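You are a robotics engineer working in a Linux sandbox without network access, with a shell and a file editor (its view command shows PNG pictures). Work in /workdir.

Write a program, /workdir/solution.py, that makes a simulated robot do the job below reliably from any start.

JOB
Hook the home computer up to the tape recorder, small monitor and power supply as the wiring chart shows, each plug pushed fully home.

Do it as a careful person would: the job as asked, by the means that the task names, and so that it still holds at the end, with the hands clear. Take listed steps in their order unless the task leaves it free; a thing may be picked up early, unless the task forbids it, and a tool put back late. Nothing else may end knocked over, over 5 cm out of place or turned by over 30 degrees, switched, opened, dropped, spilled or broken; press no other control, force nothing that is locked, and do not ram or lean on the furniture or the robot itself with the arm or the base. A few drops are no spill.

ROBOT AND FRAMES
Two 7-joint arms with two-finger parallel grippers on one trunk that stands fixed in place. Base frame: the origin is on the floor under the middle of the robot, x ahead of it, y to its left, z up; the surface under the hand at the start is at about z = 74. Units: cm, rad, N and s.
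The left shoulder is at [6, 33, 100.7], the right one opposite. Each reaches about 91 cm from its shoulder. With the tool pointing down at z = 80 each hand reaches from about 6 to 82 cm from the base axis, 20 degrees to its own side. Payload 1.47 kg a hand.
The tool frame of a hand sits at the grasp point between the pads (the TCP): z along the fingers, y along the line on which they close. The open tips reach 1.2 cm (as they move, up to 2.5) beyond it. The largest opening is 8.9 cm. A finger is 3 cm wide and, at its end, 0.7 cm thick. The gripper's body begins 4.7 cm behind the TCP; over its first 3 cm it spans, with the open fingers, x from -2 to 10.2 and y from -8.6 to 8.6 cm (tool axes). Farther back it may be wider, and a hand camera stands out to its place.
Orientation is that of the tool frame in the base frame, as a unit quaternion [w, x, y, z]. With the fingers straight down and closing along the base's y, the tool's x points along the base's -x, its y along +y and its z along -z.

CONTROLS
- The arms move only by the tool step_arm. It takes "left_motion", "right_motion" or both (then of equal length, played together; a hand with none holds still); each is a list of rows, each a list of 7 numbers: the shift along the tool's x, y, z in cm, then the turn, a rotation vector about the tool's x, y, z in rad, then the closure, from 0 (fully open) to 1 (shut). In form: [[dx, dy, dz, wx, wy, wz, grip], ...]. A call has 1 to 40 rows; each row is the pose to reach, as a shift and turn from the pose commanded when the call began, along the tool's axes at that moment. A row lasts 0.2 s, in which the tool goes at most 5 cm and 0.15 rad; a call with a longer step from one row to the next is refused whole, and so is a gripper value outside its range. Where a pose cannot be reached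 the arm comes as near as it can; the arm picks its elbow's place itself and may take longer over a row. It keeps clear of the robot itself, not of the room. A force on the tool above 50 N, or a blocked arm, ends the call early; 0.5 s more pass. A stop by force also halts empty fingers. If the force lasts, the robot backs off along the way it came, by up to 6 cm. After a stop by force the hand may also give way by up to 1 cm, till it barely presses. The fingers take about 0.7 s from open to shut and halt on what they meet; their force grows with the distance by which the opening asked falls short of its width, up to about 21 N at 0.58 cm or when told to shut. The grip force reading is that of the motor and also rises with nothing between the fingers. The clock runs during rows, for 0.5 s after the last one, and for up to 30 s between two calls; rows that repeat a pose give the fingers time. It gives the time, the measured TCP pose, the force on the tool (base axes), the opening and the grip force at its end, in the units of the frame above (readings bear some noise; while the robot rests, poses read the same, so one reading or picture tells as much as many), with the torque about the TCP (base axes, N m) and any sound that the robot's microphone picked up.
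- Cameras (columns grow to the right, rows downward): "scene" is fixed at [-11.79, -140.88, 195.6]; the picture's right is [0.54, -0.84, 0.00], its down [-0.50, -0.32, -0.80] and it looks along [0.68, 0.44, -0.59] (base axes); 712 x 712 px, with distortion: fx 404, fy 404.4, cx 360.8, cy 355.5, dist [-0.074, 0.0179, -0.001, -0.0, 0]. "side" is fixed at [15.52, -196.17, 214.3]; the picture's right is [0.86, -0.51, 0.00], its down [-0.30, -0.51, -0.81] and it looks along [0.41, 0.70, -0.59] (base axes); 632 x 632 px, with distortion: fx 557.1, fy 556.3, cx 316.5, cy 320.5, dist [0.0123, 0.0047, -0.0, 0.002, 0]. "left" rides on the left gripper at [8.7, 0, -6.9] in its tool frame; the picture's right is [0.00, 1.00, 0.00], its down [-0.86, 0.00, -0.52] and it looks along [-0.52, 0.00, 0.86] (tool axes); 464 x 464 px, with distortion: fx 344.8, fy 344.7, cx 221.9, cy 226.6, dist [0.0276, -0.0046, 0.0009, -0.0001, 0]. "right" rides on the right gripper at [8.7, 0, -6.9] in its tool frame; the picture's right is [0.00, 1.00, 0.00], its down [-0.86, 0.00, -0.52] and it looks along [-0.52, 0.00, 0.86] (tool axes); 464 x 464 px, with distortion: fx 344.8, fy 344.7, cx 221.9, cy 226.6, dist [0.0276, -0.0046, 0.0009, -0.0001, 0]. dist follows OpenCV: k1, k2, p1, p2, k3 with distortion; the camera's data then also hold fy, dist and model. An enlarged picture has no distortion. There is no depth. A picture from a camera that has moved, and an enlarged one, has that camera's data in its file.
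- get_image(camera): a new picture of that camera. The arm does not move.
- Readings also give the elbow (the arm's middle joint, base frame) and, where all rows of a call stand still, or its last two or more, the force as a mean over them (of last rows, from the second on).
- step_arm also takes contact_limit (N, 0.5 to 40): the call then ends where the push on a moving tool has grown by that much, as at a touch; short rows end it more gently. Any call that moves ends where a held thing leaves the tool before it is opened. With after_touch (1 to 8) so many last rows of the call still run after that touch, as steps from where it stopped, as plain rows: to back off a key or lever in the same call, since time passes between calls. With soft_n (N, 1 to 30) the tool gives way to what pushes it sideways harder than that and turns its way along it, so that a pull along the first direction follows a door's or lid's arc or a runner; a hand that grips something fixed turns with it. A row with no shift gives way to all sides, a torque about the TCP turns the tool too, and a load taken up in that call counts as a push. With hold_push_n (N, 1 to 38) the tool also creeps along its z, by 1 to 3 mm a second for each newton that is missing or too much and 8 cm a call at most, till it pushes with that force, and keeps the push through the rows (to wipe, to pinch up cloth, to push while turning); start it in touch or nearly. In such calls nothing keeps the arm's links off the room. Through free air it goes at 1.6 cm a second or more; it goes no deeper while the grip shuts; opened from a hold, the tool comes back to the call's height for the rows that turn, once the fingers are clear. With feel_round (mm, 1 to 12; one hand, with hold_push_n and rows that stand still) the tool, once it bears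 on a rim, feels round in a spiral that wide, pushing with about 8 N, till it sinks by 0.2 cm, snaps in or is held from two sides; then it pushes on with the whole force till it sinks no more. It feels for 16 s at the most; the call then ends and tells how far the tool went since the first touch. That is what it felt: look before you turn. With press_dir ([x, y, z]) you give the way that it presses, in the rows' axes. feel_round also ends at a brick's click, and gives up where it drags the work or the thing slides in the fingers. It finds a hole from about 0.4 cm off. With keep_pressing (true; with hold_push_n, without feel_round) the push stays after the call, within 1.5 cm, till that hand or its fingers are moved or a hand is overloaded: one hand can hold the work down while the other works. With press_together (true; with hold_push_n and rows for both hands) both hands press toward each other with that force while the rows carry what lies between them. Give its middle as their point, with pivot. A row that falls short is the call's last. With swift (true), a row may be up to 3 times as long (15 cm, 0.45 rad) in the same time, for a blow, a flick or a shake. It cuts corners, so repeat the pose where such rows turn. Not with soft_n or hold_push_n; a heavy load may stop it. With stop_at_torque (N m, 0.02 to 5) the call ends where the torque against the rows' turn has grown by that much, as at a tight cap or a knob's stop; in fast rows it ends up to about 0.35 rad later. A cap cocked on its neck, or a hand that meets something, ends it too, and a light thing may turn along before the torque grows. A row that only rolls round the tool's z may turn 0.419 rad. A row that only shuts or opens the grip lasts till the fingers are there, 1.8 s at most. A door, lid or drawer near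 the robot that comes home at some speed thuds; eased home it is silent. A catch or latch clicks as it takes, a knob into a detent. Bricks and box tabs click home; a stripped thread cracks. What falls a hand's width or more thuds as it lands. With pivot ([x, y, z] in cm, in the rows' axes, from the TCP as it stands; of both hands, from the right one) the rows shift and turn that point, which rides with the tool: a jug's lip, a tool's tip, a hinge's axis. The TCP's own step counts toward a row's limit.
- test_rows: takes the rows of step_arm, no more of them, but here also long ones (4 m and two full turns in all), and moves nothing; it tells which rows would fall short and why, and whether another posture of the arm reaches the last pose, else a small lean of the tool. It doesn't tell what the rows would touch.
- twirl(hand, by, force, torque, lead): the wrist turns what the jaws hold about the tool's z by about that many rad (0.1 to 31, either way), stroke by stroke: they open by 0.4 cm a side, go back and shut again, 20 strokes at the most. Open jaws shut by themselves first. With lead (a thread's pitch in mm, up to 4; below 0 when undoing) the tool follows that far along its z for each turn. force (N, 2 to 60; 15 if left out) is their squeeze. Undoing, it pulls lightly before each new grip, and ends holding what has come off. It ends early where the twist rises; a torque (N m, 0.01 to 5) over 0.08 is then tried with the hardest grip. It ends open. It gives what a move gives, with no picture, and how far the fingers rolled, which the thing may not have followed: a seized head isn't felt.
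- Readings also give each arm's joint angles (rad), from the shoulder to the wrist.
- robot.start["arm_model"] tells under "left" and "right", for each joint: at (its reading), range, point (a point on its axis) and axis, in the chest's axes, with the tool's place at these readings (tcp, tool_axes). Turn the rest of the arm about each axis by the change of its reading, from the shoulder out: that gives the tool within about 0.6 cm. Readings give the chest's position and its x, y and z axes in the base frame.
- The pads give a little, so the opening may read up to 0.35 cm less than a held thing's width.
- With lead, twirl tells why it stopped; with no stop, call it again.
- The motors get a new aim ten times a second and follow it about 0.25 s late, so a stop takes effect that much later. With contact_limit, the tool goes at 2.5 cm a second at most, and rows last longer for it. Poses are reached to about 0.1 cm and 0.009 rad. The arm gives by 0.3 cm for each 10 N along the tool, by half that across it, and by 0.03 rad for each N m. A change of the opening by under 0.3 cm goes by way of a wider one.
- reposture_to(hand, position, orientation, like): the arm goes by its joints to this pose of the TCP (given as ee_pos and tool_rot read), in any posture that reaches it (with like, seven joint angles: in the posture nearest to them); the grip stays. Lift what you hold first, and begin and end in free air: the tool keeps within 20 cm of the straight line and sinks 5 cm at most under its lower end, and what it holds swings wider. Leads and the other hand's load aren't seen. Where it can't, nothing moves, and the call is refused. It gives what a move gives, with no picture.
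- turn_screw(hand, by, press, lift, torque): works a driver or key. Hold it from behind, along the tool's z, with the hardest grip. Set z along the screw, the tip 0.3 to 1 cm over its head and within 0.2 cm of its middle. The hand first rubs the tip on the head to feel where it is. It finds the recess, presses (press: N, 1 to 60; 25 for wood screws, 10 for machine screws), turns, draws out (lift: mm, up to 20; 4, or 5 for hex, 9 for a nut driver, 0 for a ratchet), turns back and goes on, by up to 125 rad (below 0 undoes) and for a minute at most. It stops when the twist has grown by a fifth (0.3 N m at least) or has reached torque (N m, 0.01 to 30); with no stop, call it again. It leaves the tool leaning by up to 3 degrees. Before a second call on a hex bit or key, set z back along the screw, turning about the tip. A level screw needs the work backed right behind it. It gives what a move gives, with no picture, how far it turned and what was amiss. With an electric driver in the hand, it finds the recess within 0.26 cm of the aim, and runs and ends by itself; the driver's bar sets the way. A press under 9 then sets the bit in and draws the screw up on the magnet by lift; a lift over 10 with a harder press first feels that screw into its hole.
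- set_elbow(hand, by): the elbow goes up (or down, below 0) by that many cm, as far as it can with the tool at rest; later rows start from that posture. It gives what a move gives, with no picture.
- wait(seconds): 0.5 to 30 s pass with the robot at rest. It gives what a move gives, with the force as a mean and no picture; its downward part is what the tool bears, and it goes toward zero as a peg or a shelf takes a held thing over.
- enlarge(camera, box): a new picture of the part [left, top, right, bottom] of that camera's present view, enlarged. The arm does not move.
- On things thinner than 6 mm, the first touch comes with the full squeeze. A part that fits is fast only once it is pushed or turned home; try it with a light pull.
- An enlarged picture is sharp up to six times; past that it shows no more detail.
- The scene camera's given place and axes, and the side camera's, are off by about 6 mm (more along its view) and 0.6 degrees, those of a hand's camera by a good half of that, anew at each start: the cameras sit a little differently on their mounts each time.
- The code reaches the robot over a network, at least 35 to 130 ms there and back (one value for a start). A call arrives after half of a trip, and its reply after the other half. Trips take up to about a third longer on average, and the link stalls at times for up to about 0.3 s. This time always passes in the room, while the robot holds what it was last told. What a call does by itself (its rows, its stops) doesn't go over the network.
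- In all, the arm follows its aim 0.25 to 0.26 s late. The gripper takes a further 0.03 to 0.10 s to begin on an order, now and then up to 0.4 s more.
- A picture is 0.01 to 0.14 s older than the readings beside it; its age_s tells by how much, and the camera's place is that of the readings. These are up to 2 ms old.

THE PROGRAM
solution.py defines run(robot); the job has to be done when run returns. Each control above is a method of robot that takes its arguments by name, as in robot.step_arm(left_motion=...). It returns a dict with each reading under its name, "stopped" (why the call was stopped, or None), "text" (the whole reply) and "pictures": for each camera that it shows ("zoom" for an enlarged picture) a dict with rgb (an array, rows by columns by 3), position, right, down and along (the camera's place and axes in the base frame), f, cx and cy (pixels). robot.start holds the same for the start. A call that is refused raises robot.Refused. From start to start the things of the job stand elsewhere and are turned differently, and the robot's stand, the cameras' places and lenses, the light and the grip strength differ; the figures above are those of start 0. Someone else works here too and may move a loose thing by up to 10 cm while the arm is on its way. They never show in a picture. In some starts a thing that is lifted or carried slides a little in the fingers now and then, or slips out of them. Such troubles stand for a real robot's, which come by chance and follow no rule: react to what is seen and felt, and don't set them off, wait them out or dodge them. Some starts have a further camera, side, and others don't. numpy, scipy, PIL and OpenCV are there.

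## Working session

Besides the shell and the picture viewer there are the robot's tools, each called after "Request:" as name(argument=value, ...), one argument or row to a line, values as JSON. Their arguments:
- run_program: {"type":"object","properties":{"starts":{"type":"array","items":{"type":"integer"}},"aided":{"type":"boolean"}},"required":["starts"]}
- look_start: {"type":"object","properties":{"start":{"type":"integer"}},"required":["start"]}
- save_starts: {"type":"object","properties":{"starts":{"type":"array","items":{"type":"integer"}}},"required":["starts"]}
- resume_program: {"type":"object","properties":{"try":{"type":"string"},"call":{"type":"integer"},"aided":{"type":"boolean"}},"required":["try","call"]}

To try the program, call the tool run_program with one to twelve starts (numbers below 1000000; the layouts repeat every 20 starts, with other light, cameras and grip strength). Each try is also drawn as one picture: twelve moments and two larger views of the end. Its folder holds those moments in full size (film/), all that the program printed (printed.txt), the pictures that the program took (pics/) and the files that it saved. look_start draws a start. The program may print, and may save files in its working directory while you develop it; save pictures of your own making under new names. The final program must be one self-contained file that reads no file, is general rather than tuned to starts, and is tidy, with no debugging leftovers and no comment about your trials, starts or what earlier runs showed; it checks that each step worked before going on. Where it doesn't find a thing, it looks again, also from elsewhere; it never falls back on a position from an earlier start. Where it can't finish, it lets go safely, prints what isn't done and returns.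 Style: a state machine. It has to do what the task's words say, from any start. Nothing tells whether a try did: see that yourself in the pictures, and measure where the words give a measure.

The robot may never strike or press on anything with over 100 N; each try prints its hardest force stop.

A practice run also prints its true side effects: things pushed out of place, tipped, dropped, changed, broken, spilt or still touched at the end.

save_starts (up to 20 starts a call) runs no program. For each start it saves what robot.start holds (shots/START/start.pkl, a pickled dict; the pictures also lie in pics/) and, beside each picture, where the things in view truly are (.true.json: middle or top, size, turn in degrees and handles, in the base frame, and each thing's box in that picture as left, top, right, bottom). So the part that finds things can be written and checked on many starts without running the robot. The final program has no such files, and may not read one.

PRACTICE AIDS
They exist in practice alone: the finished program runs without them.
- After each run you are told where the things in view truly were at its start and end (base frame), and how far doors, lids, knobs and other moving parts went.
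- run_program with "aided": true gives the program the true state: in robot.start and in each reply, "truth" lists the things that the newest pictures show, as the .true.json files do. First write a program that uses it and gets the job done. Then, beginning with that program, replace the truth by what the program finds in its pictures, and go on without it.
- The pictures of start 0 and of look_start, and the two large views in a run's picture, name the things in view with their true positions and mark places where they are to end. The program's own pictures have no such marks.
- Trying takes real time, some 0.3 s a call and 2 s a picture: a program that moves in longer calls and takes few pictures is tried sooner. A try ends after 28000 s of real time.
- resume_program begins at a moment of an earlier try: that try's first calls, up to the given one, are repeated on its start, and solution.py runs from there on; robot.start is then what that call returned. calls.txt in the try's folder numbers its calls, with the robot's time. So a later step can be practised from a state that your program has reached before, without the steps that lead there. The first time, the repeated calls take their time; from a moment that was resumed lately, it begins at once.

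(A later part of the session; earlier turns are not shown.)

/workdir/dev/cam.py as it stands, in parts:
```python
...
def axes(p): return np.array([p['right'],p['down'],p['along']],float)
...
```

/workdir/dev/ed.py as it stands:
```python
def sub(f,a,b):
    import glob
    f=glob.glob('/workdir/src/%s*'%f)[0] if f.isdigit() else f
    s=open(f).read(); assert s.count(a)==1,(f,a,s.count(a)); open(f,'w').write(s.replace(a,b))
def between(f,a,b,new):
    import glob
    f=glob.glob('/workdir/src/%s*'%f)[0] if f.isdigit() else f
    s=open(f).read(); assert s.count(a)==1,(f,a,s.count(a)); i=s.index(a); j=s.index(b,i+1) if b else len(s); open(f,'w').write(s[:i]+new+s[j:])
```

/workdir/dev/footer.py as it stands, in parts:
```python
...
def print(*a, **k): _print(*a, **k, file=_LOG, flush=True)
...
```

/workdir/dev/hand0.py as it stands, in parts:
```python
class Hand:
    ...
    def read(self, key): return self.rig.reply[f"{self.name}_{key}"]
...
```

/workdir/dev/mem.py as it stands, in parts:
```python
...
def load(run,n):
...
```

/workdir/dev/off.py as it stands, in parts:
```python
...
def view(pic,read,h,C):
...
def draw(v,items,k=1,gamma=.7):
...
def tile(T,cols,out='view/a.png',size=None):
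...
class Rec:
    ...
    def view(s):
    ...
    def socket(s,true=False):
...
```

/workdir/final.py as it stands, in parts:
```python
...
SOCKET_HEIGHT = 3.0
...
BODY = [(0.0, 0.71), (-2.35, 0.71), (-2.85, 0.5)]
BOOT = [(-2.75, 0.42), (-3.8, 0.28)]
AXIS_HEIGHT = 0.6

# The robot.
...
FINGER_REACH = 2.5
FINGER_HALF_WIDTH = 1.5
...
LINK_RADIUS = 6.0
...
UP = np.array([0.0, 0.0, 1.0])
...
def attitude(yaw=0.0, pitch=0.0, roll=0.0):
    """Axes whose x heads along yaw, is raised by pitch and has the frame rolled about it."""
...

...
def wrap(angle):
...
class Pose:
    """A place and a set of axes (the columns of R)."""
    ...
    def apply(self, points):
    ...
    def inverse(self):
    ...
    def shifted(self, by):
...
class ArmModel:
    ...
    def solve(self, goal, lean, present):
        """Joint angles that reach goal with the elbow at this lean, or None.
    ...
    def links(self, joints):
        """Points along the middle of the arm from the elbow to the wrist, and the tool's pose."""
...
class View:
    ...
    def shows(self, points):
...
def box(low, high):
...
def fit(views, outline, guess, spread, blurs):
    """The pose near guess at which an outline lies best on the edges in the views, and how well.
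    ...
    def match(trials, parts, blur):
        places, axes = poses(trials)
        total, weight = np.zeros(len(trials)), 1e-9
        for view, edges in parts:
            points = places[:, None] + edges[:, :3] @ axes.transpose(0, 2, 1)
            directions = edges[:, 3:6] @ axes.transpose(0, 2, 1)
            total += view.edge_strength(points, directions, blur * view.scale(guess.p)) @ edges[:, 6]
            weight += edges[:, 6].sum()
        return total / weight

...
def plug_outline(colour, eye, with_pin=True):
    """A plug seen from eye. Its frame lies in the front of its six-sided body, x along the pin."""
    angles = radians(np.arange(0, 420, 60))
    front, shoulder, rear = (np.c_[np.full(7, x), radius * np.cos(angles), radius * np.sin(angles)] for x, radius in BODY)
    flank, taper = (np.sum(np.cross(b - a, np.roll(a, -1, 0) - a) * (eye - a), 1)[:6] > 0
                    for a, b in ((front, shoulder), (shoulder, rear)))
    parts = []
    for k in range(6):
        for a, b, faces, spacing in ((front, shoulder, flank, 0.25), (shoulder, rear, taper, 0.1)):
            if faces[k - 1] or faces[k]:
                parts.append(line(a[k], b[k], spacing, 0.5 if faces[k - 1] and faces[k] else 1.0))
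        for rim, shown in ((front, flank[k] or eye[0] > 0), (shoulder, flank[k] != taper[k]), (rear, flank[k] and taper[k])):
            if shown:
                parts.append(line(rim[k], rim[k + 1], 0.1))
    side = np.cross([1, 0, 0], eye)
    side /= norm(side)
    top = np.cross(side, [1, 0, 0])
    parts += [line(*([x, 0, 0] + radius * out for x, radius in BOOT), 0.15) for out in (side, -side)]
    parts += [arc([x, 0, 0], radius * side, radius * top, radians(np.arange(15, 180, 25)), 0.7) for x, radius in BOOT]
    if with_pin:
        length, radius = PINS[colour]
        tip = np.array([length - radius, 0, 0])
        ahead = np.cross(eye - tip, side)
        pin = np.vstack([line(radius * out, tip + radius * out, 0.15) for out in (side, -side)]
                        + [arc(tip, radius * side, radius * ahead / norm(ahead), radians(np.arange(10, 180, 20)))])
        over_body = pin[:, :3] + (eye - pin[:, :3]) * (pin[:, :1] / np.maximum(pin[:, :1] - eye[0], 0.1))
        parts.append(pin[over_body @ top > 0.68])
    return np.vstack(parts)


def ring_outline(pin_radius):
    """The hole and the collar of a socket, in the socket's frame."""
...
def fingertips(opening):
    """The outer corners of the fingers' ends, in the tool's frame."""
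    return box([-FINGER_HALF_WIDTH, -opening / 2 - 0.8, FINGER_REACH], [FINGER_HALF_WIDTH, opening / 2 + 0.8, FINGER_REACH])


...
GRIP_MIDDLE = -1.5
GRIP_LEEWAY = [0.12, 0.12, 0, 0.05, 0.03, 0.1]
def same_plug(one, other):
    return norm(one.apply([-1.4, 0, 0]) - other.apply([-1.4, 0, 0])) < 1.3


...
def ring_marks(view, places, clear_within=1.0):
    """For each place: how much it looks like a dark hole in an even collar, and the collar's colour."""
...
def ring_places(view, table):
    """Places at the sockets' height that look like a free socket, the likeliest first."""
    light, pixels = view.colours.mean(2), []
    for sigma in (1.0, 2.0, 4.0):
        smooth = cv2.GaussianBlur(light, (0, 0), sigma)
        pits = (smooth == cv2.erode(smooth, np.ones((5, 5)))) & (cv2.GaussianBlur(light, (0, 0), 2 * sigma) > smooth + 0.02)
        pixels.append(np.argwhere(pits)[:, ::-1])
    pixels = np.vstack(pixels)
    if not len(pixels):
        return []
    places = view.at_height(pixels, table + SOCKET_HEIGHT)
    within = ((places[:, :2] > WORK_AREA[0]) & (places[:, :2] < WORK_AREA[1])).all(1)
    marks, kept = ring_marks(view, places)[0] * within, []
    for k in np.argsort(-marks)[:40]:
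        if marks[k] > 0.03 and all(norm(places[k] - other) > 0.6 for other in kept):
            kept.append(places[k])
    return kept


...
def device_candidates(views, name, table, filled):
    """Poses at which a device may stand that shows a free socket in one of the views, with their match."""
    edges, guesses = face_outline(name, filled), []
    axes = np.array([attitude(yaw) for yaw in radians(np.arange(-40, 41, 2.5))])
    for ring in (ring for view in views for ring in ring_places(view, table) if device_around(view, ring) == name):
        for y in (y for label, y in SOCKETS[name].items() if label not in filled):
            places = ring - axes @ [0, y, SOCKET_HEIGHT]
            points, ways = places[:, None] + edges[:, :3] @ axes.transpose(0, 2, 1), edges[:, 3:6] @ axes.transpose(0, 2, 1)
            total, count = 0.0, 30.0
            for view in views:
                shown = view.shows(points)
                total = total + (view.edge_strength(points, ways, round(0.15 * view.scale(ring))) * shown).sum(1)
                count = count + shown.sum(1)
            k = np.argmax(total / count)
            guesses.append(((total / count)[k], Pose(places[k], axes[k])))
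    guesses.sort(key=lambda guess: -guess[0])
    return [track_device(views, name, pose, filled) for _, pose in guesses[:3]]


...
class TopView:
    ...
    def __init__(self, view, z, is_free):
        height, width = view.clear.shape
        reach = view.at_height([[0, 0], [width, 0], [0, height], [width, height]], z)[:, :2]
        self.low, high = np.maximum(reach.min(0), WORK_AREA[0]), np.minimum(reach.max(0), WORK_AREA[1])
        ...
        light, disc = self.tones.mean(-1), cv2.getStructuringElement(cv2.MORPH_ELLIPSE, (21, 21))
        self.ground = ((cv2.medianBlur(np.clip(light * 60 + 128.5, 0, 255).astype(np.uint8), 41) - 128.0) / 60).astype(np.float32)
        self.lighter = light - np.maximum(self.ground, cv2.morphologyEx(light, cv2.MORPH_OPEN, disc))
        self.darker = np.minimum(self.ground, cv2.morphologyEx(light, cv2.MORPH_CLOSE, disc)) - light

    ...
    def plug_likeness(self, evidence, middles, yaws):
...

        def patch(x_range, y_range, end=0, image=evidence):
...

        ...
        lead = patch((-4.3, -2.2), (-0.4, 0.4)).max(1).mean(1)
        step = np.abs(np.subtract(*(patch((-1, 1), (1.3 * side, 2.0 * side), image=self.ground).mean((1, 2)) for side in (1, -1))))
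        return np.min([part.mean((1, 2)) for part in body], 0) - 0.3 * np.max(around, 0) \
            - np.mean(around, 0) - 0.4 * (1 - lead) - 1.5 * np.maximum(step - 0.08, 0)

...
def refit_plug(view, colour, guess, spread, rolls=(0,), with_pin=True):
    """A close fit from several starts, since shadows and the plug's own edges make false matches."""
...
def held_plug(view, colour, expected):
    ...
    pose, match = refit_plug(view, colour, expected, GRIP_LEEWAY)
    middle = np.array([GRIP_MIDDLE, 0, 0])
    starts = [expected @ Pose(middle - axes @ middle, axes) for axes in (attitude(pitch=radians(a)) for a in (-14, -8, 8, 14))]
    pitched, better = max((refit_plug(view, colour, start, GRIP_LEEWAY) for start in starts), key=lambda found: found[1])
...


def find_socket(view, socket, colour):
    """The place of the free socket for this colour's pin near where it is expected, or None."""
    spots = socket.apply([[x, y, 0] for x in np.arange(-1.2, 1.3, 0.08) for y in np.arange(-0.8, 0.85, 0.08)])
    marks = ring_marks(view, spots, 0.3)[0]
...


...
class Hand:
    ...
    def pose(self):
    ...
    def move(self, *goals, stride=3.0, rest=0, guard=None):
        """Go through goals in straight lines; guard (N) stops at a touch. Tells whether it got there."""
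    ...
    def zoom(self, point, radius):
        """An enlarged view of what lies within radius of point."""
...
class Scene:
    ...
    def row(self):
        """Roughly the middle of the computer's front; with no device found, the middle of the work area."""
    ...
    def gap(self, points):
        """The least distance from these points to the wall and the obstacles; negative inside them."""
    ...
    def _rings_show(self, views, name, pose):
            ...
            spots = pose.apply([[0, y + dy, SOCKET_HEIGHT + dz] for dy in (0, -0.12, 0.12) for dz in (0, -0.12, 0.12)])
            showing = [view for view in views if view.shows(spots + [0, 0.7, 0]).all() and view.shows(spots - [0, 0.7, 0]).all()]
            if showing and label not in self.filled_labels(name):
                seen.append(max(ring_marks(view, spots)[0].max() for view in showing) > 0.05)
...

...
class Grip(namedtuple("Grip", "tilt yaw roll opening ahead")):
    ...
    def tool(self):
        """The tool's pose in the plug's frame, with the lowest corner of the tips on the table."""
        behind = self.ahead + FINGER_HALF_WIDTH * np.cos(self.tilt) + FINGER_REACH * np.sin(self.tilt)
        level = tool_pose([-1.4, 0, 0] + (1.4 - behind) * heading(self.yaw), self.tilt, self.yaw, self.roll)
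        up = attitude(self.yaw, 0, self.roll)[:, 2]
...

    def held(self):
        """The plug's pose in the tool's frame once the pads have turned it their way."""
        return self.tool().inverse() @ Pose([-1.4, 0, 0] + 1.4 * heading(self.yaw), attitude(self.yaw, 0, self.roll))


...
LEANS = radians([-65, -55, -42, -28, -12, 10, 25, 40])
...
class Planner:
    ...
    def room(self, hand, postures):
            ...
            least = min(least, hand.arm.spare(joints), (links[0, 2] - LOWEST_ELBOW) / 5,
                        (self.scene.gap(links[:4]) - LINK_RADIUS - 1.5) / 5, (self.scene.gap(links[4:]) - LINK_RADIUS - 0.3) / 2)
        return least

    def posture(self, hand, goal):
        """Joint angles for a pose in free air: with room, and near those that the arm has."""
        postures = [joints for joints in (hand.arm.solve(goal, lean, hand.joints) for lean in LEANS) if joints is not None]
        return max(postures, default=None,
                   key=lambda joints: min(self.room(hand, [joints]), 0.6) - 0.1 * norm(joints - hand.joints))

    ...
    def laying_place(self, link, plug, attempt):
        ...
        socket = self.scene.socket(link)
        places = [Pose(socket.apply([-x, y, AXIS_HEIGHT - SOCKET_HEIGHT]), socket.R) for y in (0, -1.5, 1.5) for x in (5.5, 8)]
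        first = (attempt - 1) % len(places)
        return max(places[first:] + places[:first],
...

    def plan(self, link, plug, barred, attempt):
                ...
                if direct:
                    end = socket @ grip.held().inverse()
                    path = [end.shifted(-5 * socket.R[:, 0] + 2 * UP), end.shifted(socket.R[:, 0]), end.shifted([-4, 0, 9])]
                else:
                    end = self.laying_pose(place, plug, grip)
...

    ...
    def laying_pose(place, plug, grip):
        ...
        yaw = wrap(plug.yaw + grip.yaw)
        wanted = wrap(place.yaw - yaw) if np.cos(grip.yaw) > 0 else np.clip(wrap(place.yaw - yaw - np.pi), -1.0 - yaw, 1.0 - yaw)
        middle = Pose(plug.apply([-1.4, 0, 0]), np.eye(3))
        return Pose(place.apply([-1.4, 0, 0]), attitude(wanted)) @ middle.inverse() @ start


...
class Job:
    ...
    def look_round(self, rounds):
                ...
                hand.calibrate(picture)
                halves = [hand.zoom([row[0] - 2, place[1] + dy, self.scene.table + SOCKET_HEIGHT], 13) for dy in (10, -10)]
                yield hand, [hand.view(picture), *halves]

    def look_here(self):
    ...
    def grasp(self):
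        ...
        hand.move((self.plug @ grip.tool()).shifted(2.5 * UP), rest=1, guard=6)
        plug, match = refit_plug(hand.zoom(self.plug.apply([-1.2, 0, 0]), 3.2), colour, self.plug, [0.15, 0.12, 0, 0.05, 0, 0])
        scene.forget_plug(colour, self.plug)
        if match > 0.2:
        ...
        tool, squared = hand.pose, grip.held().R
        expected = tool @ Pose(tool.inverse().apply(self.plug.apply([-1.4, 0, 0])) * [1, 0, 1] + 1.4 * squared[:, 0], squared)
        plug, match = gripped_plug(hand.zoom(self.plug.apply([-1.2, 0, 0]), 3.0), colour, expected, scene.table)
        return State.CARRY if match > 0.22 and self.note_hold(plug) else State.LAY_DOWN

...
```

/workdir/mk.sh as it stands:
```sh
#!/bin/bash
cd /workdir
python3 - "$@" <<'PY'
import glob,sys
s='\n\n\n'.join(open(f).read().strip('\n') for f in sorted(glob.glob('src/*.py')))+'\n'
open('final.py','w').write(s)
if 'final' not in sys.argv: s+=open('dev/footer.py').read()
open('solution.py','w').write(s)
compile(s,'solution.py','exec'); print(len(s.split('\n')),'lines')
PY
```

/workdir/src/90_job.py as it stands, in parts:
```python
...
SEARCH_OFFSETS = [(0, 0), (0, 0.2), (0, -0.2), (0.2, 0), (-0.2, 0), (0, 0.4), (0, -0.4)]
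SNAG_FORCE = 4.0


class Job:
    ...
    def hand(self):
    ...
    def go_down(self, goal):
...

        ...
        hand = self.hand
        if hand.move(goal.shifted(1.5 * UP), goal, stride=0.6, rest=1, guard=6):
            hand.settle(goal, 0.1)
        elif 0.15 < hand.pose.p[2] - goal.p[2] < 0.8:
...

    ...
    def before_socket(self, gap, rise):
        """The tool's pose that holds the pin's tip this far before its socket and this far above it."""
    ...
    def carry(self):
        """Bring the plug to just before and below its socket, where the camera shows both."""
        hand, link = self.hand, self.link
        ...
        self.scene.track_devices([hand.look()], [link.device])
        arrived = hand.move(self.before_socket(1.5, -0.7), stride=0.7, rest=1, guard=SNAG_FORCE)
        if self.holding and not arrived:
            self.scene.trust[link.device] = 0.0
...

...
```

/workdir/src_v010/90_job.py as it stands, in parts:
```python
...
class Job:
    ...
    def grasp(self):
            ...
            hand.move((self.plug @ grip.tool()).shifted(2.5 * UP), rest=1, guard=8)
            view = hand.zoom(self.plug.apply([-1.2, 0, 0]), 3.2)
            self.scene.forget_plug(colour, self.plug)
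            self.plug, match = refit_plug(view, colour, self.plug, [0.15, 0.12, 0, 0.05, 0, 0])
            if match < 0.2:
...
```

```bash
cd /workdir && sed -n '160,200p' runs/013_start152/log.txt | sed "s/\['head pan[^]]*\]'\]//" | cut -c1-330; sed -n '92,97p' runs/013_start152/calls.txt | cut -c1-400; awk '/^APPROACH yellow\/monitor/{f=1} f' runs/013_start142/log.txt | cut -c1-210 | head -32
```

```text
CHOOSE red/computer/MIC call 87 t 138 rt 288
   plan 1.0s ('left', array([3., 0., 0.]), (2.5, 0.35), -65, True)
APPROACH red/computer/MIC call 87 t 138 rt 291
   #88 step l 3 p [31.32 18.61 90.12] F [ 0.1 -0.6 -0.1] w 2.47/0  
   #89 repo l [-0.6 -1.2  0.9  2.7  0.9  1.4  2.7] p [31.29 18.44 92.57] F [-0.5 -0.8 -0.3] w 2.47/0  
   #90 step l 4 p [31.26 18.46 85.51] F [0. 0. 0.] w 2.47/0  
   v026   track ['[49.36  9.95 74.  ] -0.4 (err [-0.19 -0.05  0.  ] -0.4)']
   plugs 1.4s black [42.53  0.51 74.6 ] -0.0 (err [-0.27  0.01  0.  ] -0.0) q1.98
   plugs 1.4s white [42.94 20.36 74.6 ] 2.8 (err [-0.15  0.    0.  ] -0.2) q1.34
   plugs 1.4s yellow [44.57  6.11 74.6 ] -11.6 (err [-0.09 -0.19  0.  ] -2.6) q1.81; [ 39.96 -24.54  74.6 ] -9.7 (err [-0.11 -0.14  0.  ] -0.7) q1.78
   plugs 0.5s red [33.2  18.01 74.6 ] -11.5 (err [-0.19  0.02  0.  ] 0.5) q1.89
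GRASP red/computer/MIC call 91 t 144 rt 301
   #92 step l 4 p [31.23 18.43 79.02] F [-0.9  0.2  0.4] w 2.47/0  
   v027   refit 0.2s [33.3 18.  74.6] -12.1 (err [-0.08  0.03  0.  ] -0.1) m 0.43 shift [0.11 0.01 0.  ] pitch 0.0 roll 0
   #94 step l 6 p [31.29 18.47 76.61] F [ 0.  -0.4  0. ] w 2.47/0 stopped in row 6 (left hand): the force on the tool passed its limit at 50 N (the readings are from after the stop) ['head pan, tilt: [0.168, 1.002]', 'stops so far: 1, the hardest at 50 N']
   #95 step l 4 p [31.29 18.47 76.61] F [-0.3 -0.2 -0.2] w 1.44/28  ['head pan, tilt: [0.168, 1.002]', 'stops so far: 1, the hardest at 50 N']
   v028   refit 1.4s [33.4  18.08 74.6 ] -12.1 (err [ 0.02  0.03 -0.1 ] -0.1) m 0.38 shift [0.08 0.05 0.  ] pitch 0.3 roll 1
   held [33.36 18.09 74.64] -12.1 (err [-0.02  0.03 -0.06] -0.1)
CARRY red/computer/MIC call 96 t 155 rt 317
   #97 step l 18 p [41.92 13.41 81.51] F [-0.1 -0.8 -0.2] w 1.44/28  ['head pan, tilt: [0.168, 1.002]', 'stops so far: 1, the hardest at 50 N']
   v029   track ['[49.56  9.97 74.  ] 0.0 (err [ 0.01 -0.03  0.  ] 0.0)']
   #99 step l 8 p [44.53 13.36 78.15] F [-0.2  0.1 -0.4] w 1.44/28  ['head pan, tilt: [0.168, 1.002]', 'stops so far: 1, the hardest at 50 N']
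AIM red/computer/MIC call 99 t 166 rt 352
   v030   ring [49.48 13.49 77.  ] [-0.08  0.02  0.  ] true err [-0.07 -0.01  0.  ]
   refit 1.4s [46.69 13.39 76.18] -0.1 (err [-0.01 -0.01 -0.02] -0.1) m 0.43 shift [ 0.06 -0.02  0.  ] pitch 0.6 roll 2
   held [46.69 13.39 76.19] -0.1 (err [-0.01 -0.01 -0.01] -0.1)
PUSH red/computer/MIC call 100 t 166 rt 355
   #101 step l 4 p [45.65 13.45 78.93] F [ 0.8 -0.6 -0.1] w 1.44/28  ['head pan, tilt: [0.168, 1.002]', 'stops so far: 1, the hardest at 50 N']
   #102 step l 3 p [45.85 13.49 78.93] F [ 0.5  0.1 -0.3] w 1.44/28  ['head pan, tilt: [0.168, 1.002]', 'stops so far: 1, the hardest at 50 N']
   #103 step l 3 p [46.09 13.44 78.95] F [ 0.2 -0.5  1.1] w 1.44/28  ['head pan, tilt: [0.168, 1.002]', 'stops so far: 1, the hardest at 50 N']
   #104 step l 3 p [46.27 13.51 78.93] F [-2.6  0.3  0.3] w 1.44/28  ['head pan, tilt: [0.168, 1.002]', 'stops so far: 1, the hardest at 50 N']
   #105 step l 3 p [46.46 13.49 78.95] F [-3.4  0.6 -0.2] w 1.44/28  ['head pan, tilt: [0.168, 1.002]', 'stops so far: 1, the hardest at 50 N']
   #106 step l 3 p [46.72 13.46 78.93] F [-3.7  1.5 -1.6] w 1.44/28  ['head pan, tilt: [0.168, 1.002]', 'stops so far: 1, the hardest at 50 N']
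   #107 step l 3 p [46.76 13.46 78.94] F [-5.   2.3 -2.2] w 1.44/28  ['head pan, tilt: [0.168, 1.002]', 'stops so far: 1, the hardest at 50 N']
   #108 step l 3 p [46.9  13.49 78.92] F [-8.4  1.8 -2.7] w 1.44/28  ['head pan, tilt: [0.168, 1.002]', 'stops so far: 1, the hardest at 50 N']
   #109 step l 3 p [47.13 13.51 78.92] F [-7.7  1.6 -1.2] w 1.44/28  ['head pan, tilt: [0.168, 1.002]', 'stops so far: 1, the hardest at 50 N']
   #110 step l 3 p [47.35 13.49 78.94] F [-9.1  0.1  0. ] w 1.44/28  ['head pan, tilt: [0.168, 1.002]', 'heard: snap', 'stops so far: 1, the hardest at 50 N']
   #111 step l 3 p [47.35 13.49 78.94] F [-15.    0.    3.9] w 1.44/28  ['head pan, tilt: [0.168, 1.002]', 'stops so far: 1, the hardest at 50 N']
RELEASE red/computer/MIC call 111 t 181 rt 390
   #112 step l 2 p [47.36 13.5  78.94] F [-3.7 -1.1  3. ] w 1.44/28  ['head pan, tilt: [0.168, 1.002]', 'stops so far: 1, the hardest at 50 N']
   #113 step l 4 p [47.35 13.5  78.94] F [ 0.2 -1.1  0.3] w 2.48/0  ['head pan, tilt: [0.168, 1.002]', 'stops so far: 1, the hardest at 50 N']
92 150.3 s step_arm
93 150.5 s enlarge
94 152.8 s step_arm
95 154.6 s step_arm
96 154.7 s enlarge
97 163.5 s step_arm
APPROACH yellow/monitor/VIDEO call 178 t 285 rt 645
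   #179 step r 5 p [43.94  6.49 90.02] F [ 0.1 -0.1 -0.3] w 2.49/0  ['head pan, tilt: [0.152, 1.021]']
   #180 step r 4 p [43.96  6.5  90.02] F [0.8 0.2 0.2] w 2.78/0  ['head pan, tilt: [0.152, 1.021]']
   #181 repo r [ 1.4 -1.2 -0.6  2.9 -1.   1.4 -1.4] p [ 30.4  -23.81  92.82] F [0.6 0.2 0.2] w 2.78/0  ['head pan, tilt: [0.152, 1.021]']
   #182 step r 4 p [ 30.43 -23.85  85.9 ] F [-0.5  0.3 -0.2] w 2.78/0  ['head pan, tilt: [0.152, 1.021]']
   v047   track ['[ 45.18 -28.36  74.  ] 2.0 (err [0.38 0.19 0.  ] 0.0)']
   plugs 0.8s black [42.55  0.63 74.6 ] 0.6 (err [-0.25  0.13  0.  ] 0.6) q2.04; [33.07 21.23 74.6 ] -47.4 (err [-9.73 20.73  0.  ] -47.4) q1.04; [31.87 22.56 74.6 ] -59.0 (err [-10.93  22.06   0.  ] -59.0) q0.
   plugs 0.7s yellow [ 32.85 -24.98  74.6 ] -23.5 (err [-0.02 -0.03  0.  ] 0.5) q1.91
GRASP yellow/monitor/VIDEO call 183 t 298 rt 661
   #184 step r 4 p [ 30.73 -23.68  79.45] F [-0.2 -0.2 -0.1] w 2.78/0  ['head pan, tilt: [0.152, 1.021]']
   v048   refit 0.3s [ 32.9  -25.04  74.6 ] -23.6 (err [ 0.05 -0.06  0.  ] 0.4) m 0.46 shift [ 0.07 -0.03  0.  ] pitch 0.0 roll 0
   #186 step r 6 p [ 30.75 -23.83  76.99] F [ 0.6 -0.3  0.6] w 2.78/0  ['head pan, tilt: [0.152, 1.021]']
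   #187 step r 2 p [ 30.65 -23.79  76.88] F [ 0.  -2.1  4.2] w 2.78/1  ['head pan, tilt: [0.152, 1.021]']
   #188 step r 4 p [ 30.68 -23.74  76.94] F [-0.4 -0.6  5.8] w 1.41/28  ['head pan, tilt: [0.152, 1.021]']
   v049   refit 1.6s [ 33.1  -25.11  74.6 ] -27.7 (err [ 0.22 -0.08 -0.  ] -0.7) m 0.40 shift [0.17 0.3  0.  ] pitch -0.2 roll -7
   held [ 33.   -25.04  74.65] -27.7 (err [ 0.1  -0.07  0.05] -0.7)
CARRY yellow/monitor/VIDEO call 189 t 308 rt 678
   #190 step r 13 p [ 37.33 -22.6   81.91] F [-0.2 -0.3  0.7] w 1.40/28  ['head pan, tilt: [0.152, 1.021]']
   v050   track ['[ 45.27 -28.43  74.  ] 2.2 (err [0.47 0.12 0.  ] 0.2)']
   #192 step r 7 p [ 39.83 -22.6   78.65] F [ 0.1 -0.2 -0.2] w 1.40/27  ['head pan, tilt: [0.152, 1.021]']
AIM yellow/monitor/VIDEO call 192 t 318 rt 712
   v051   ring None False true err False
   held [ 42.5  -22.57  76.36] 2.2 (err [-0.    0.01  0.06] 1.2)
LAY_DOWN yellow/monitor/VIDEO call 193 t 318 rt 713
   #194 step r 11 p [ 36.74 -22.86  77.69] F [ 0.3  0.5 -0.6] w 1.40/28  ['head pan, tilt: [0.152, 1.021]']
   #195 step r 3 p [ 36.78 -22.78  77.04] F [ 0.1 -0.1 -0.4] w 1.40/28 stopped in row 3 (right hand): the force on the tool changed by as much as was asked ['head pan, tilt: [0.152, 1.021]']
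   #196 step r 4 p [ 36.79 -22.78  77.04] F [0.5 0.  0.2] w 2.77/0  ['head pan, tilt: [0.152, 1.021]']
   #197 step r 8 p [ 33.6  -22.73  90.04] F [-0.1 -0.3 -0.5] w 2.77/0  ['head pan, tilt: [0.152, 1.021]']
   v052   track ['[ 45.02 -28.41  74.  ] 2.2 (err [0.22 0.15 0.  ] 0.2)']
   plugs 0.7s black [42.55  0.63 74.6 ] 0.6 (err [-0.25  0.13  0.  ] 0.6) q2.04; [33.07 21.23 74.6 ] -47.4 (err [-9.73 20.73  0.  ] -47.4) q1.04; [31.87 22.56 74.6 ] -59.0 (err [-10.93  22.06   0.  ] -59.0) q0.
   plugs 1.0s yellow [ 39.37 -22.82  74.6 ] -2.9 (err [-0.13  0.03  0.  ] -0.9) q1.87
CHOOSE yellow/monitor/VIDEO call 198 t 327 rt 739
```

```bash
cd /workdir && export OMP_NUM_THREADS=1 OPENBLAS_NUM_THREADS=1; python3 - <<'E'
exec(open('dev/off.py').read())
r=Rec('runs/013_start142/v051.pkl'); v=r.view(); s=r.socket(); S=r.socket(True)
spots = s.apply([[x, y, 0] for x in np.arange(-1.2, 1.3, 0.08) for y in np.arange(-0.8, 0.85, 0.08)])
marks = ring_marks(v, spots, 0.3)[0]; print(marks.max(), S.inverse().apply(spots[marks.argmax()]))
guess = Pose(spots[marks > 0.8 * marks.max()].mean(0), s.R)
for radius in (0.175,0.225,0.275):
    p,m=fit([v], lambda eye: ring_outline(radius), guess, [0.1, 0.06, 0, 0, 0, 0], [0.04, 0.015]); print(radius,S.inverse().apply(p.p),m)
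tile([draw(v,[]),draw(v,[(S.apply(ring_outline(.225)[:,:3]),(0,255,0))])],2)
E
```

```text
-0.0 [-0.75 -0.04  0.  ]
0.175 [nan nan nan] 0.0
0.225 [nan nan nan] 0.0
0.275 [nan nan nan] 0.0<stdin>:5: RuntimeWarning: Mean of empty slice.
numpy/_core/_methods.py:136: RuntimeWarning: invalid value encountered in divide
  ret = um.true_divide(
```

View /workdir/view/a.png

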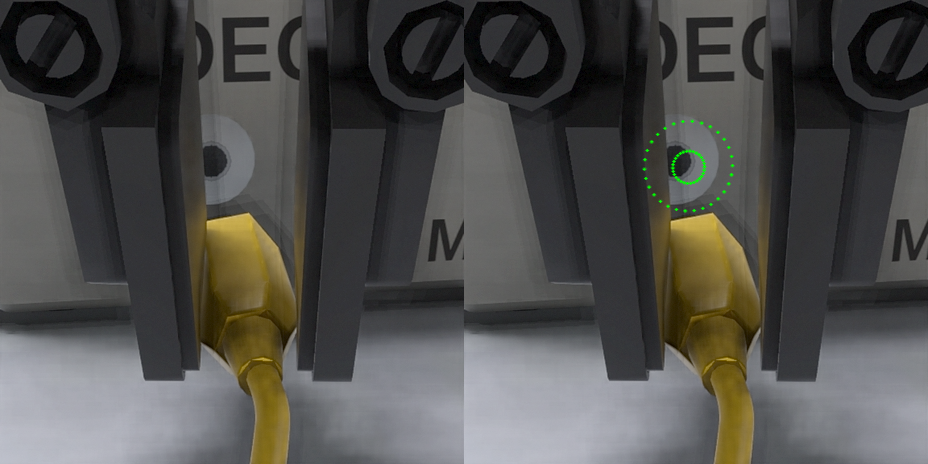

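```bash
cd /workdir && python3 - <<'E'
exec(open('dev/ed.py').read())
sub('90','''        if hand.move(goal.shifted(1.5 * UP), goal, stride=0.6, rest=1, guard=6):
''','''        if hand.move(*(goal.shifted(height * UP) for height in SOFT_LANDING), stride=0.6, rest=1, guard=6):
''')
sub('90','''SNAG_FORCE = 4.0
''','''SOFT_LANDING = (1.5, 0.6, 0.4, 0.25, 0.15, 0.07, 0.0)
SNAG_FORCE = 4.0
''')
sub('90','''        """Bring the plug to just before and below its socket, where the camera shows both."""''','''        """Bring the plug to just before and below its socket, where both show between the fingers."""''')
sub('90','''        arrived = hand.move(self.before_socket(1.5, -0.7), stride=0.7, rest=1, guard=SNAG_FORCE)
''','''        near = self.before_socket(1.5, -0.7)
        aside = near.inverse().apply(self.socket.p)[1]
        arrived = hand.move(near.shifted(aside * near.R[:, 1]), stride=0.7, rest=1, guard=SNAG_FORCE)
''')
E
./mk.sh; awk '/^APPROACH black/{f=1} f' runs/013_start145/log.txt | cut -c1-200 | grep -v 'plugs\|track' | head -60; grep -h REFUSED runs/01[123]*/log.txt | cut -c1-250 | sort | uniq -c; grep -B3 -A3 'route.*None' runs/013_start155/log.txt | cut -c1-200
```

```text
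1676 lines
APPROACH black/computer/POWER call 208 t 369 rt 759
   #209 step r 5 p [ 62.33 -22.37  89.9 ] F [-0.5 -0.1 -0.5] w 2.52/0  
   REFUSED reposture_to it found no way there; nothing moved
CHOOSE black/computer/POWER call 210 t 375 rt 765
   plan 1.5s ('right', array([3., 0., 0.]), (2.5, 0.35), 25, True)
APPROACH black/computer/POWER call 210 t 375 rt 767
   route right [57.9   1.48 92.58] 2
   #211 repo r [-0.5 -0.9  0.5  2.4  0.4  1.5  3. ] p [ 33.99 -24.98 107.  ] F [0.5 0.3 0.4] w 2.52/0  
   #212 repo r [-2.  -0.7  2.3  1.4  0.5  1.2 -2.7] p [57.88  1.51 92.58] F [-0.1 -0.3 -0.3] w 2.52/0  
   #213 step r 4 p [57.8   1.39 85.53] F [-0.4  0.4  0.3] w 2.52/0  
GRASP black/computer/POWER call 214 t 387 rt 783
   #215 step r 4 p [57.86  1.4  79.03] F [ 0.2 -0.4 -0.1] w 2.52/0  
   v054   refit 0.3s [59.98  1.42 74.6 ] -2.6 (err [ 0.08 -0.    0.  ] 0.4) m 0.46 shift [0.19 0.02 0.  ] pitch 0.0 roll 0
   #217 step r 6 p [58.08  1.59 76.98] F [-0.1 -0.2  2.6] w 2.52/0 stopped in row 6 (right hand): the force on the tool changed by as much as was asked 
   #218 step r 2 p [58.06  1.64 76.9 ] F [-0.3  0.1  3.8] w 2.52/0  
   #219 step r 4 p [58.18  1.65 77.  ] F [0.8 0.9 4.4] w 1.43/28  
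   held [59.88  1.55 74.15] -2.8 (err [-0.07 -0.02 -0.67] -1.8 tp 5)
LAY_DOWN black/computer/POWER call 219 t 398 rt 804
   #220 step r 13 p [59.35 -0.47 77.27] F [-0.1  1.4 -0.3] w 1.43/28  
   #221 step r 3 p [59.38 -0.45 77.  ] F [-0.7 -0.7  0.4] w 1.43/28 stopped in row 3 (right hand): the force on the tool changed by as much as was asked 
   #222 step r 4 p [59.4 -0.6 77. ] F [0.6 0.4 0.6] w 2.48/0  
   #223 step r 8 p [56.29 -0.61 90.14] F [ 0.4  0.4 -0.2] w 2.55/0  
CHOOSE black/computer/POWER call 224 t 408 rt 834
   plan 1.7s ('right', array([ 3., 12.,  0.]), (2.7666666666666666, 0.35), 10, True)
APPROACH black/computer/POWER call 224 t 408 rt 836
   #225 step r 4 p [56.3  -0.59 90.1 ] F [-0.3 -0.5  0.4] w 2.80/0  
   #226 repo r [-2.3 -0.5  2.7  1.5  0.2  1.1 -2.9] p [58.93 -0.62 92.64] F [-0.2  0.7  0.4] w 2.80/0  
   #227 step r 4 p [58.92 -0.77 85.69] F [-0.3  0.6  0.1] w 2.80/0  
GRASP black/computer/POWER call 228 t 415 rt 847
   #229 step r 4 p [58.93 -0.51 79.07] F [-0.3  0.4  0.6] w 2.80/0  
   v057   refit 0.2s [61.09 -0.58 74.6 ] -5.0 (err [-0.01  0.04  0.  ] -0.0) m 0.46 shift [0.11 0.09 0.  ] pitch 0.0 roll 0
   #231 step r 6 p [59.19 -0.35 76.58] F [1.  0.9 1.2] w 2.80/0  
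   #232 step r 2 p [59.09 -0.48 76.57] F [0.2 1.6 3.1] w 2.80/0  
   #233 step r 4 p [59.09 -0.61 76.58] F [ 0.1 -0.6  3.1] w 1.45/28  
   v058   refit 1.6s [61.3  -0.33 74.6 ] 7.1 (err [ 0.11 -0.05 -0.03] -0.9 tp 1) m 0.42 shift [ 0.21  0.01 -0.  ] pitch -0.6 roll -1
   held [61.28 -0.34 74.62] 7.1 (err [ 0.09 -0.05 -0.  ] -0.9 tp 1)
CARRY black/computer/POWER call 234 t 426 rt 864
   #235 step r 10 p [62.36 -0.51 81.48] F [-1.  -0.8 -0.8] w 1.28/28  
   #237 step r 7 p [64.61 -0.51 78.23] F [0.2 0.1 0.1] w 1.28/28  
AIM black/computer/POWER call 237 t 434 rt 890
   v060   ring [69.57 -0.5  77.  ] [0.09 0.03 0.  ] true err [0.02 0.   0.  ]
   refit 1.4s [66.38 -0.57 76.56] 1.7 (err [-0.29 -0.19  0.37] -5.3 tp 16) m 0.39 shift [-0.46 -0.06  0.26] pitch 14.4 roll 18
   BADHOLD pitch 14.4 gap 0.02
   held [66.35 -0.57 76.81] 1.7 (err [-0.25 -0.18  0.62] -5.3 tp 16)
LAY_DOWN black/computer/POWER call 238 t 434 rt 894
   #239 step r 11 p [61.95 -2.12 77.31] F [-0.9  0.   0.6] w 1.28/28  
   #240 step r 3 p [61.85 -2.04 77.26] F [-0.1 -0.3  0.8] w 1.28/28 stopped in row 3 (right hand): the force on the tool changed by as much as was asked 
   #241 step r 4 p [61.83 -2.04 77.26] F [-0.3 -0.2 -0.7] w 2.75/0  
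   #242 step r 8 p [58.91 -2.14 90.11] F [0.5 0.7 0.5] w 2.75/0  
CHOOSE black/computer/POWER call 243 t 445 rt 920
   plan 0.8s ('right', array([3., 0., 0.]), (2.5, 0.35), 25, True)
APPROACH black/computer/POWER call 243 t 445 rt 921
   #244 step r 4 p [58.94 -2.1  90.12] F [-0.5 -0.5  0.1] w 2.44/0  
   #245 repo r [-2.1 -0.7  2.4  1.4  0.5  1.2 -2.7] p [61.71 -2.04 92.58] F [ 0.4  0.1 -0.8] w 2.44/0  
   #246 step r 4 p [61.81 -1.81 85.6 ] F [-0.3 -0.4  0.3] w 2.44/0  
GRASP black/computer/POWER call 247 t 452 rt 928
   #248 step r 4 p [61.7  -1.88 79.09] F [-0.3 -0.2 -0.4] w 2.44/0  
   v063   refit 0.2s [63.87 -2.36 74.6 ] -10.2 (err [-0.01 -0.02  0.  ] -0.2) m 0.45 shift [0.18 0.04 0.  ] pitch 0.0 roll 0
   #250 step r 6 p [61.96 -2.05 76.6 ] F [ 0.5 -0.3 -0.1] w 2.44/0  
   #251 step r 4 p [61.94 -2.03 76.6 ] F [ 0.6  0.1 -0.8] w 1.44/28  
      9    REFUSED reposture_to it found no way there; nothing moved
   #230 step r 5 p [ 52.18 -12.39  90.02] F [-0.2  0.  -0.7] w 2.51/0  
   #231 repo r [ 0.8 -1.1 -0.5  2.4 -0.5  1.6 -2.8] p [ 31.97 -33.97 107.97] F [-0.5 -0.2  0. ] w 2.51/0  
   #232 step l 4 p [ 32.04  39.96 108.  ] F [-0.3 -0.5  0.1] w 3.06/0  
   route left [55.46  6.59 92.58] None
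CHOOSE black/computer/POWER call 232 t 384 rt 828
   plan 1.9s ('right', array([ 3., 24.,  0.]), (3.033333333333333, 0.35), 40, True)
APPROACH black/computer/POWER call 232 t 384 rt 830
```

```bash
cd /workdir && export OMP_NUM_THREADS=1; python3 - <<'E'
import glob,pickle,numpy as np
for d in sorted(glob.glob('runs/01[0123]_*')):
    prev=None; out=[]; touched=set()
    for f in sorted(glob.glob(d+'/v*.pkl')):
        r=pickle.load(open(f,'rb')); t=r['truth']
        if r['state'] in('grasp','carry') and r['link']: touched.add(r['link'][0])
        if prev:
            for k,v in t.items():
                if k in prev and 'lead' not in k and k.split()[0] not in touched and len(v)==len(prev[k]):
                    m=max(min(np.linalg.norm(np.subtract(a['centre'],b['centre'])) for b in prev[k]) for a in v)
                    if m>1.2 and (len(v)==2 or 'plug' not in k or 'black' in k): out.append('%s %s %s %s %.1f'%(f[-7:-4],r['state'],r['link'] and r['link'][0],k,m))
        prev=t
    if out: print(d,out)
E
```

```text
runs/010_start102 ['016 verify white red plug 2.0', '021 carry white red plug 5.0']
runs/010_start104 ['029 lay_down red tape recorder 5.7', '029 lay_down red home computer 3.9']
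runs/011_start113 ['014 carry white red plug 1.5', '016 verify white red plug 1.7']
runs/013_start142 ['016 verify white red plug 1.9']
runs/013_start158 ['014 carry white red plug 1.4', '016 verify white red plug 2.3']
```

```bash
cd /workdir && python3 - <<'E'
import ast,re,collections
s=open('final.py').read(); t=ast.parse(s)
names=collections.Counter(re.findall(r'[A-Za-z_][A-Za-z_0-9]*',s))
defs=set()
for n in ast.walk(t):
    if isinstance(n,(ast.FunctionDef,ast.ClassDef)): defs.add(n.name)
    if isinstance(n,ast.Name) and isinstance(n.ctx,ast.Store): defs.add(n.id)
    if isinstance(n,ast.Attribute) and isinstance(n.ctx,ast.Store): defs.add(n.attr)
    if isinstance(n,ast.alias): defs.add(n.asname or n.name)
print([d for d in defs if names[d]<2])
for fn in ast.walk(t):
    if isinstance(fn,ast.FunctionDef):
        st={n.id for n in ast.walk(fn) if isinstance(n,ast.Name) and isinstance(n.ctx,ast.Store)}|{a.arg for a in fn.args.args}
        ld={n.id for n in ast.walk(fn) if isinstance(n,ast.Name) and isinstance(n.ctx,ast.Load)}
        u=st-ld-{'self','_','_eye'}
        if u: print(fn.name,u)
L=s.split('\n'); print(sum(len(l)>120 for l in L), max(map(len,L)))
for i,l in enumerate(L):
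    if len(l)>120: print(i+1,len(l),l.strip()[:70])
E
```

```text
['__matmul__', 'first_look', 'carry', 'finish', 'survey', 'revisit', 'final_check', 'touch_table', 'release', 'grasp', 'choose', 'verify', 'approach', 'reseat', 'lay_down']
19 131
348 122 front, shoulder, rear = (np.c_[np.full(7, x), radius * np.cos(angles),
356 125 for rim, shown in ((front, flank[k] or eye[0] > 0), (shoulder, flank[k
408 124 return box([-FINGER_HALF_WIDTH, -opening / 2 - 0.8, FINGER_REACH], [FI
453 124 pits = (smooth == cv2.erode(smooth, np.ones((5, 5)))) & (cv2.GaussianB
484 124 points, ways = places[:, None] + edges[:, :3] @ axes.transpose(0, 2, 1
527 130 self.ground = ((cv2.medianBlur(np.clip(light * 60 + 128.5, 0, 255).ast
560 131 step = np.abs(np.subtract(*(patch((-1, 1), (1.3 * side, 2.0 * side), i
625 127 starts = [expected @ Pose(middle - axes @ middle, axes) for axes in (a
626 121 pitched, better = max((refit_plug(view, colour, start, GRIP_LEEWAY) fo
627 124 return (pitched, better) if better > match + 0.035 and abs(pitched.pit
890 129 showing = [view for view in views if view.shows(spots + [0, 0.7, 0]).a
1031 129 (self.scene.gap(links[:4]) - LINK_RADIUS - 1.5) / 5, (self.scene.gap(l
1036 123 postures = [joints for joints in (hand.arm.solve(goal, lean, hand.join
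1068 127 places = [Pose(socket.apply([-x, y, AXIS_HEIGHT - SOCKET_HEIGHT]), soc
1083 124 path = [end.shifted(-5 * socket.R[:, 0] + 2 * UP), end.shifted(socket.
1112 129 wanted = wrap(place.yaw - yaw) if np.cos(grip.yaw) > 0 else np.clip(wr
1251 123 halves = [hand.zoom([row[0] - 2, place[1] + dy, self.scene.table + SOC
1422 127 plug, match = refit_plug(hand.zoom(self.plug.apply([-1.2, 0, 0]), 3.2)
1437 126 expected = tool @ Pose(tool.inverse().apply(self.plug.apply([-1.4, 0, 
```

```bash
cd /workdir && python3 - <<'E'
exec(open('dev/ed.py').read())
sub('40','''    front, shoulder, rear = (np.c_[np.full(7, x), radius * np.cos(angles), radius * np.sin(angles)] for x, radius in BODY)
''','''    front, shoulder, rear = (np.c_[np.full(7, x), r * np.cos(angles), r * np.sin(angles)] for x, r in BODY)
''')
sub('40','''        for rim, shown in ((front, flank[k] or eye[0] > 0), (shoulder, flank[k] != taper[k]), (rear, flank[k] and taper[k])):
''','''        for rim, shown in ((front, flank[k] or eye[0] > 0), (shoulder, flank[k] != taper[k]),
                           (rear, flank[k] and taper[k])):
''')
sub('40','''    return box([-FINGER_HALF_WIDTH, -opening / 2 - 0.8, FINGER_REACH], [FINGER_HALF_WIDTH, opening / 2 + 0.8, FINGER_REACH])
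''','''    outer = opening / 2 + 0.8
    return box([-FINGER_HALF_WIDTH, -outer, FINGER_REACH], [FINGER_HALF_WIDTH, outer, FINGER_REACH])
''')
sub('50','''        smooth = cv2.GaussianBlur(light, (0, 0), sigma)
        pits = (smooth == cv2.erode(smooth, np.ones((5, 5)))) & (cv2.GaussianBlur(light, (0, 0), 2 * sigma) > smooth + 0.02)
''','''        smooth, smoother = (cv2.GaussianBlur(light, (0, 0), blur) for blur in (sigma, 2 * sigma))
        pits = (smooth == cv2.erode(smooth, np.ones((5, 5)))) & (smoother > smooth + 0.02)
''')
sub('50','''            points, ways = places[:, None] + edges[:, :3] @ axes.transpose(0, 2, 1), edges[:, 3:6] @ axes.transpose(0, 2, 1)
''','''            points = places[:, None] + edges[:, :3] @ axes.transpose(0, 2, 1)
            ways = edges[:, 3:6] @ axes.transpose(0, 2, 1)
''')
sub('50','''        self.ground = ((cv2.medianBlur(np.clip(light * 60 + 128.5, 0, 255).astype(np.uint8), 41) - 128.0) / 60).astype(np.float32)
''','''        levels = np.clip(light * 60 + 128.5, 0, 255).astype(np.uint8)
        self.ground = ((cv2.medianBlur(levels, 41) - 128.0) / 60).astype(np.float32)
''')
sub('50','''        step = np.abs(np.subtract(*(patch((-1, 1), (1.3 * side, 2.0 * side), image=self.ground).mean((1, 2)) for side in (1, -1))))
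''','''        beside = [patch((-1, 1), (1.3 * side, 2.0 * side), image=self.ground).mean((1, 2)) for side in (1, -1)]
        step = np.abs(beside[0] - beside[1])
''')
between('50','''    middle = np.array([GRIP_MIDDLE, 0, 0])
''','''

def find_socket''','''    middle, pitches = np.array([GRIP_MIDDLE, 0, 0]), (attitude(pitch=radians(a)) for a in (-14, -8, 8, 14))
    fits = [refit_plug(view, colour, expected @ Pose(middle - axes @ middle, axes), GRIP_LEEWAY) for axes in pitches]
    pitched, better = max(fits, key=lambda found: found[1])
    if better > match + 0.035 and abs(pitched.pitch - pose.pitch) > radians(3.5):
        return pitched, better
    return pose, match
''')
sub('70','''            showing = [view for view in views if view.shows(spots + [0, 0.7, 0]).all() and view.shows(spots - [0, 0.7, 0]).all()]
''','''            rims = np.vstack([spots + [0, 0.7, 0], spots - [0, 0.7, 0]])
            showing = [view for view in views if view.shows(rims).all()]
''')
sub('80','''                        (self.scene.gap(links[:4]) - LINK_RADIUS - 1.5) / 5, (self.scene.gap(links[4:]) - LINK_RADIUS - 0.3) / 2)
''','''                        (self.scene.gap(links[:4]) - LINK_RADIUS - 1.5) / 5,
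                        (self.scene.gap(links[4:]) - LINK_RADIUS - 0.3) / 2)
''')
sub('80','''        postures = [joints for joints in (hand.arm.solve(goal, lean, hand.joints) for lean in LEANS) if joints is not None]
        return max(postures, default=None,
''','''        postures = [hand.arm.solve(goal, lean, hand.joints) for lean in LEANS]
        return max((joints for joints in postures if joints is not None), default=None,
''')
sub('80','''        places = [Pose(socket.apply([-x, y, AXIS_HEIGHT - SOCKET_HEIGHT]), socket.R) for y in (0, -1.5, 1.5) for x in (5.5, 8)]
''','''        places = [socket @ Pose([-x, y, AXIS_HEIGHT - SOCKET_HEIGHT], np.eye(3))
                  for y in (0, -1.5, 1.5) for x in (5.5, 8)]
''')
sub('80','''                    end = socket @ grip.held().inverse()
                    path = [end.shifted(-5 * socket.R[:, 0] + 2 * UP), end.shifted(socket.R[:, 0]), end.shifted([-4, 0, 9])]
''','''                    end, axis = socket @ grip.held().inverse(), socket.R[:, 0]
                    path = [end.shifted(-5 * axis + 2 * UP), end.shifted(axis), end.shifted([-4, 0, 9])]
''')
sub('80','''        wanted = wrap(place.yaw - yaw) if np.cos(grip.yaw) > 0 else np.clip(wrap(place.yaw - yaw - np.pi), -1.0 - yaw, 1.0 - yaw)
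''','''        if np.cos(grip.yaw) > 0:
            wanted = wrap(place.yaw - yaw)
        else:
            wanted = np.clip(wrap(place.yaw - yaw - np.pi), -1.0 - yaw, 1.0 - yaw)
''')
sub('90','''                halves = [hand.zoom([row[0] - 2, place[1] + dy, self.scene.table + SOCKET_HEIGHT], 13) for dy in (10, -10)]
''','''                halves = [hand.zoom([row[0] - 2, place[1] + dy, self.scene.table + SOCKET_HEIGHT], 13)
                          for dy in (10, -10)]
''')
sub('90','''        plug, match = refit_plug(hand.zoom(self.plug.apply([-1.2, 0, 0]), 3.2), colour, self.plug, [0.15, 0.12, 0, 0.05, 0, 0])
''','''        view = hand.zoom(self.plug.apply([-1.2, 0, 0]), 3.2)
        plug, match = refit_plug(view, colour, self.plug, [0.15, 0.12, 0, 0.05, 0, 0])
''')
sub('90','''        expected = tool @ Pose(tool.inverse().apply(self.plug.apply([-1.4, 0, 0])) * [1, 0, 1] + 1.4 * squared[:, 0], squared)
''','''        centred = tool.inverse().apply(self.plug.apply([-1.4, 0, 0])) * [1, 0, 1]
        expected = tool @ Pose(centred + 1.4 * squared[:, 0], squared)
''')
E
sed -i 's/\[-1\.4, 0, 0\] + (1\.4 - behind)/PLUG_MIDDLE + (HALF_BODY - behind)/; s/\[-1\.4, 0, 0\] + 1\.4 \* heading/PLUG_MIDDLE + HALF_BODY * heading/; s/\[-1\.4, 0, 0\]/PLUG_MIDDLE/g; s/centred + 1\.4 \* squared/centred + HALF_BODY * squared/' src/[5-9]0*.py
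python3 - <<'E'
import os; os.chdir('/workdir')
exec(open('dev/ed.py').read())
sub('00','''AXIS_HEIGHT = 0.6
''','''HALF_BODY = 1.4
PLUG_MIDDLE = np.array([-HALF_BODY, 0, 0])
AXIS_HEIGHT = 0.6
''')
E
./mk.sh; awk 'length>120{print FILENAME": "FNR": "length}' src/*.py; grep -n 'def held_plug' -A14 final.py; grep -n 'PLUG_MIDDLE\|HALF_BODY' final.py | cut -c1-150
```

```text
1694 lines
src/80_planning.py: 20: 122
628:def held_plug(view, colour, expected):
629-    """The pose of a carried plug. The pull of its lead may have pitched it in the fingers."""
630-    pose, match = refit_plug(view, colour, expected, GRIP_LEEWAY)
631-    middle, pitches = np.array([GRIP_MIDDLE, 0, 0]), (attitude(pitch=radians(a)) for a in (-14, -8, 8, 14))
632-    fits = [refit_plug(view, colour, expected @ Pose(middle - axes @ middle, axes), GRIP_LEEWAY) for axes in pitches]
633-    pitched, better = max(fits, key=lambda found: found[1])
634-    if better > match + 0.035 and abs(pitched.pitch - pose.pitch) > radians(3.5):
635-        return pitched, better
636-    return pose, match
637-
638-
639-def find_socket(view, socket, colour):
640-    """The place of the free socket for this colour's pin near where it is expected, or None."""
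641-    spots = socket.apply([[x, y, 0] for x in np.arange(-1.2, 1.3, 0.08) for y in np.arange(-0.8, 0.85, 0.08)])
642-    marks = ring_marks(view, spots, 0.3)[0]
36:HALF_BODY = 1.4
37:PLUG_MIDDLE = np.array([-HALF_BODY, 0, 0])
432:    return norm(one.apply(PLUG_MIDDLE) - other.apply(PLUG_MIDDLE)) < 1.3
624:    middle = pose.apply(PLUG_MIDDLE)
957:        places = [self.socket(link).inverse().apply(plug.pose.apply(PLUG_MIDDLE))
974:        level = tool_pose(PLUG_MIDDLE + (HALF_BODY - behind) * heading(self.yaw), self.tilt, self.yaw, self.roll)
981:        return self.tool().inverse() @ Pose(PLUG_MIDDLE + HALF_BODY * heading(self.yaw), attitude(self.yaw, 0, self.roll))
1083:                   key=lambda place: min(2 * norm(place.p - plug.p), self.elbow_room(place.apply(PLUG_MIDDLE), plug)))
1128:        middle = Pose(plug.apply(PLUG_MIDDLE), np.eye(3))
1129:        return Pose(place.apply(PLUG_MIDDLE), attitude(wanted)) @ middle.inverse() @ start
1454:        centred = tool.inverse().apply(self.plug.apply(PLUG_MIDDLE)) * [1, 0, 1]
1455:        expected = tool @ Pose(centred + HALF_BODY * squared[:, 0], squared)
```

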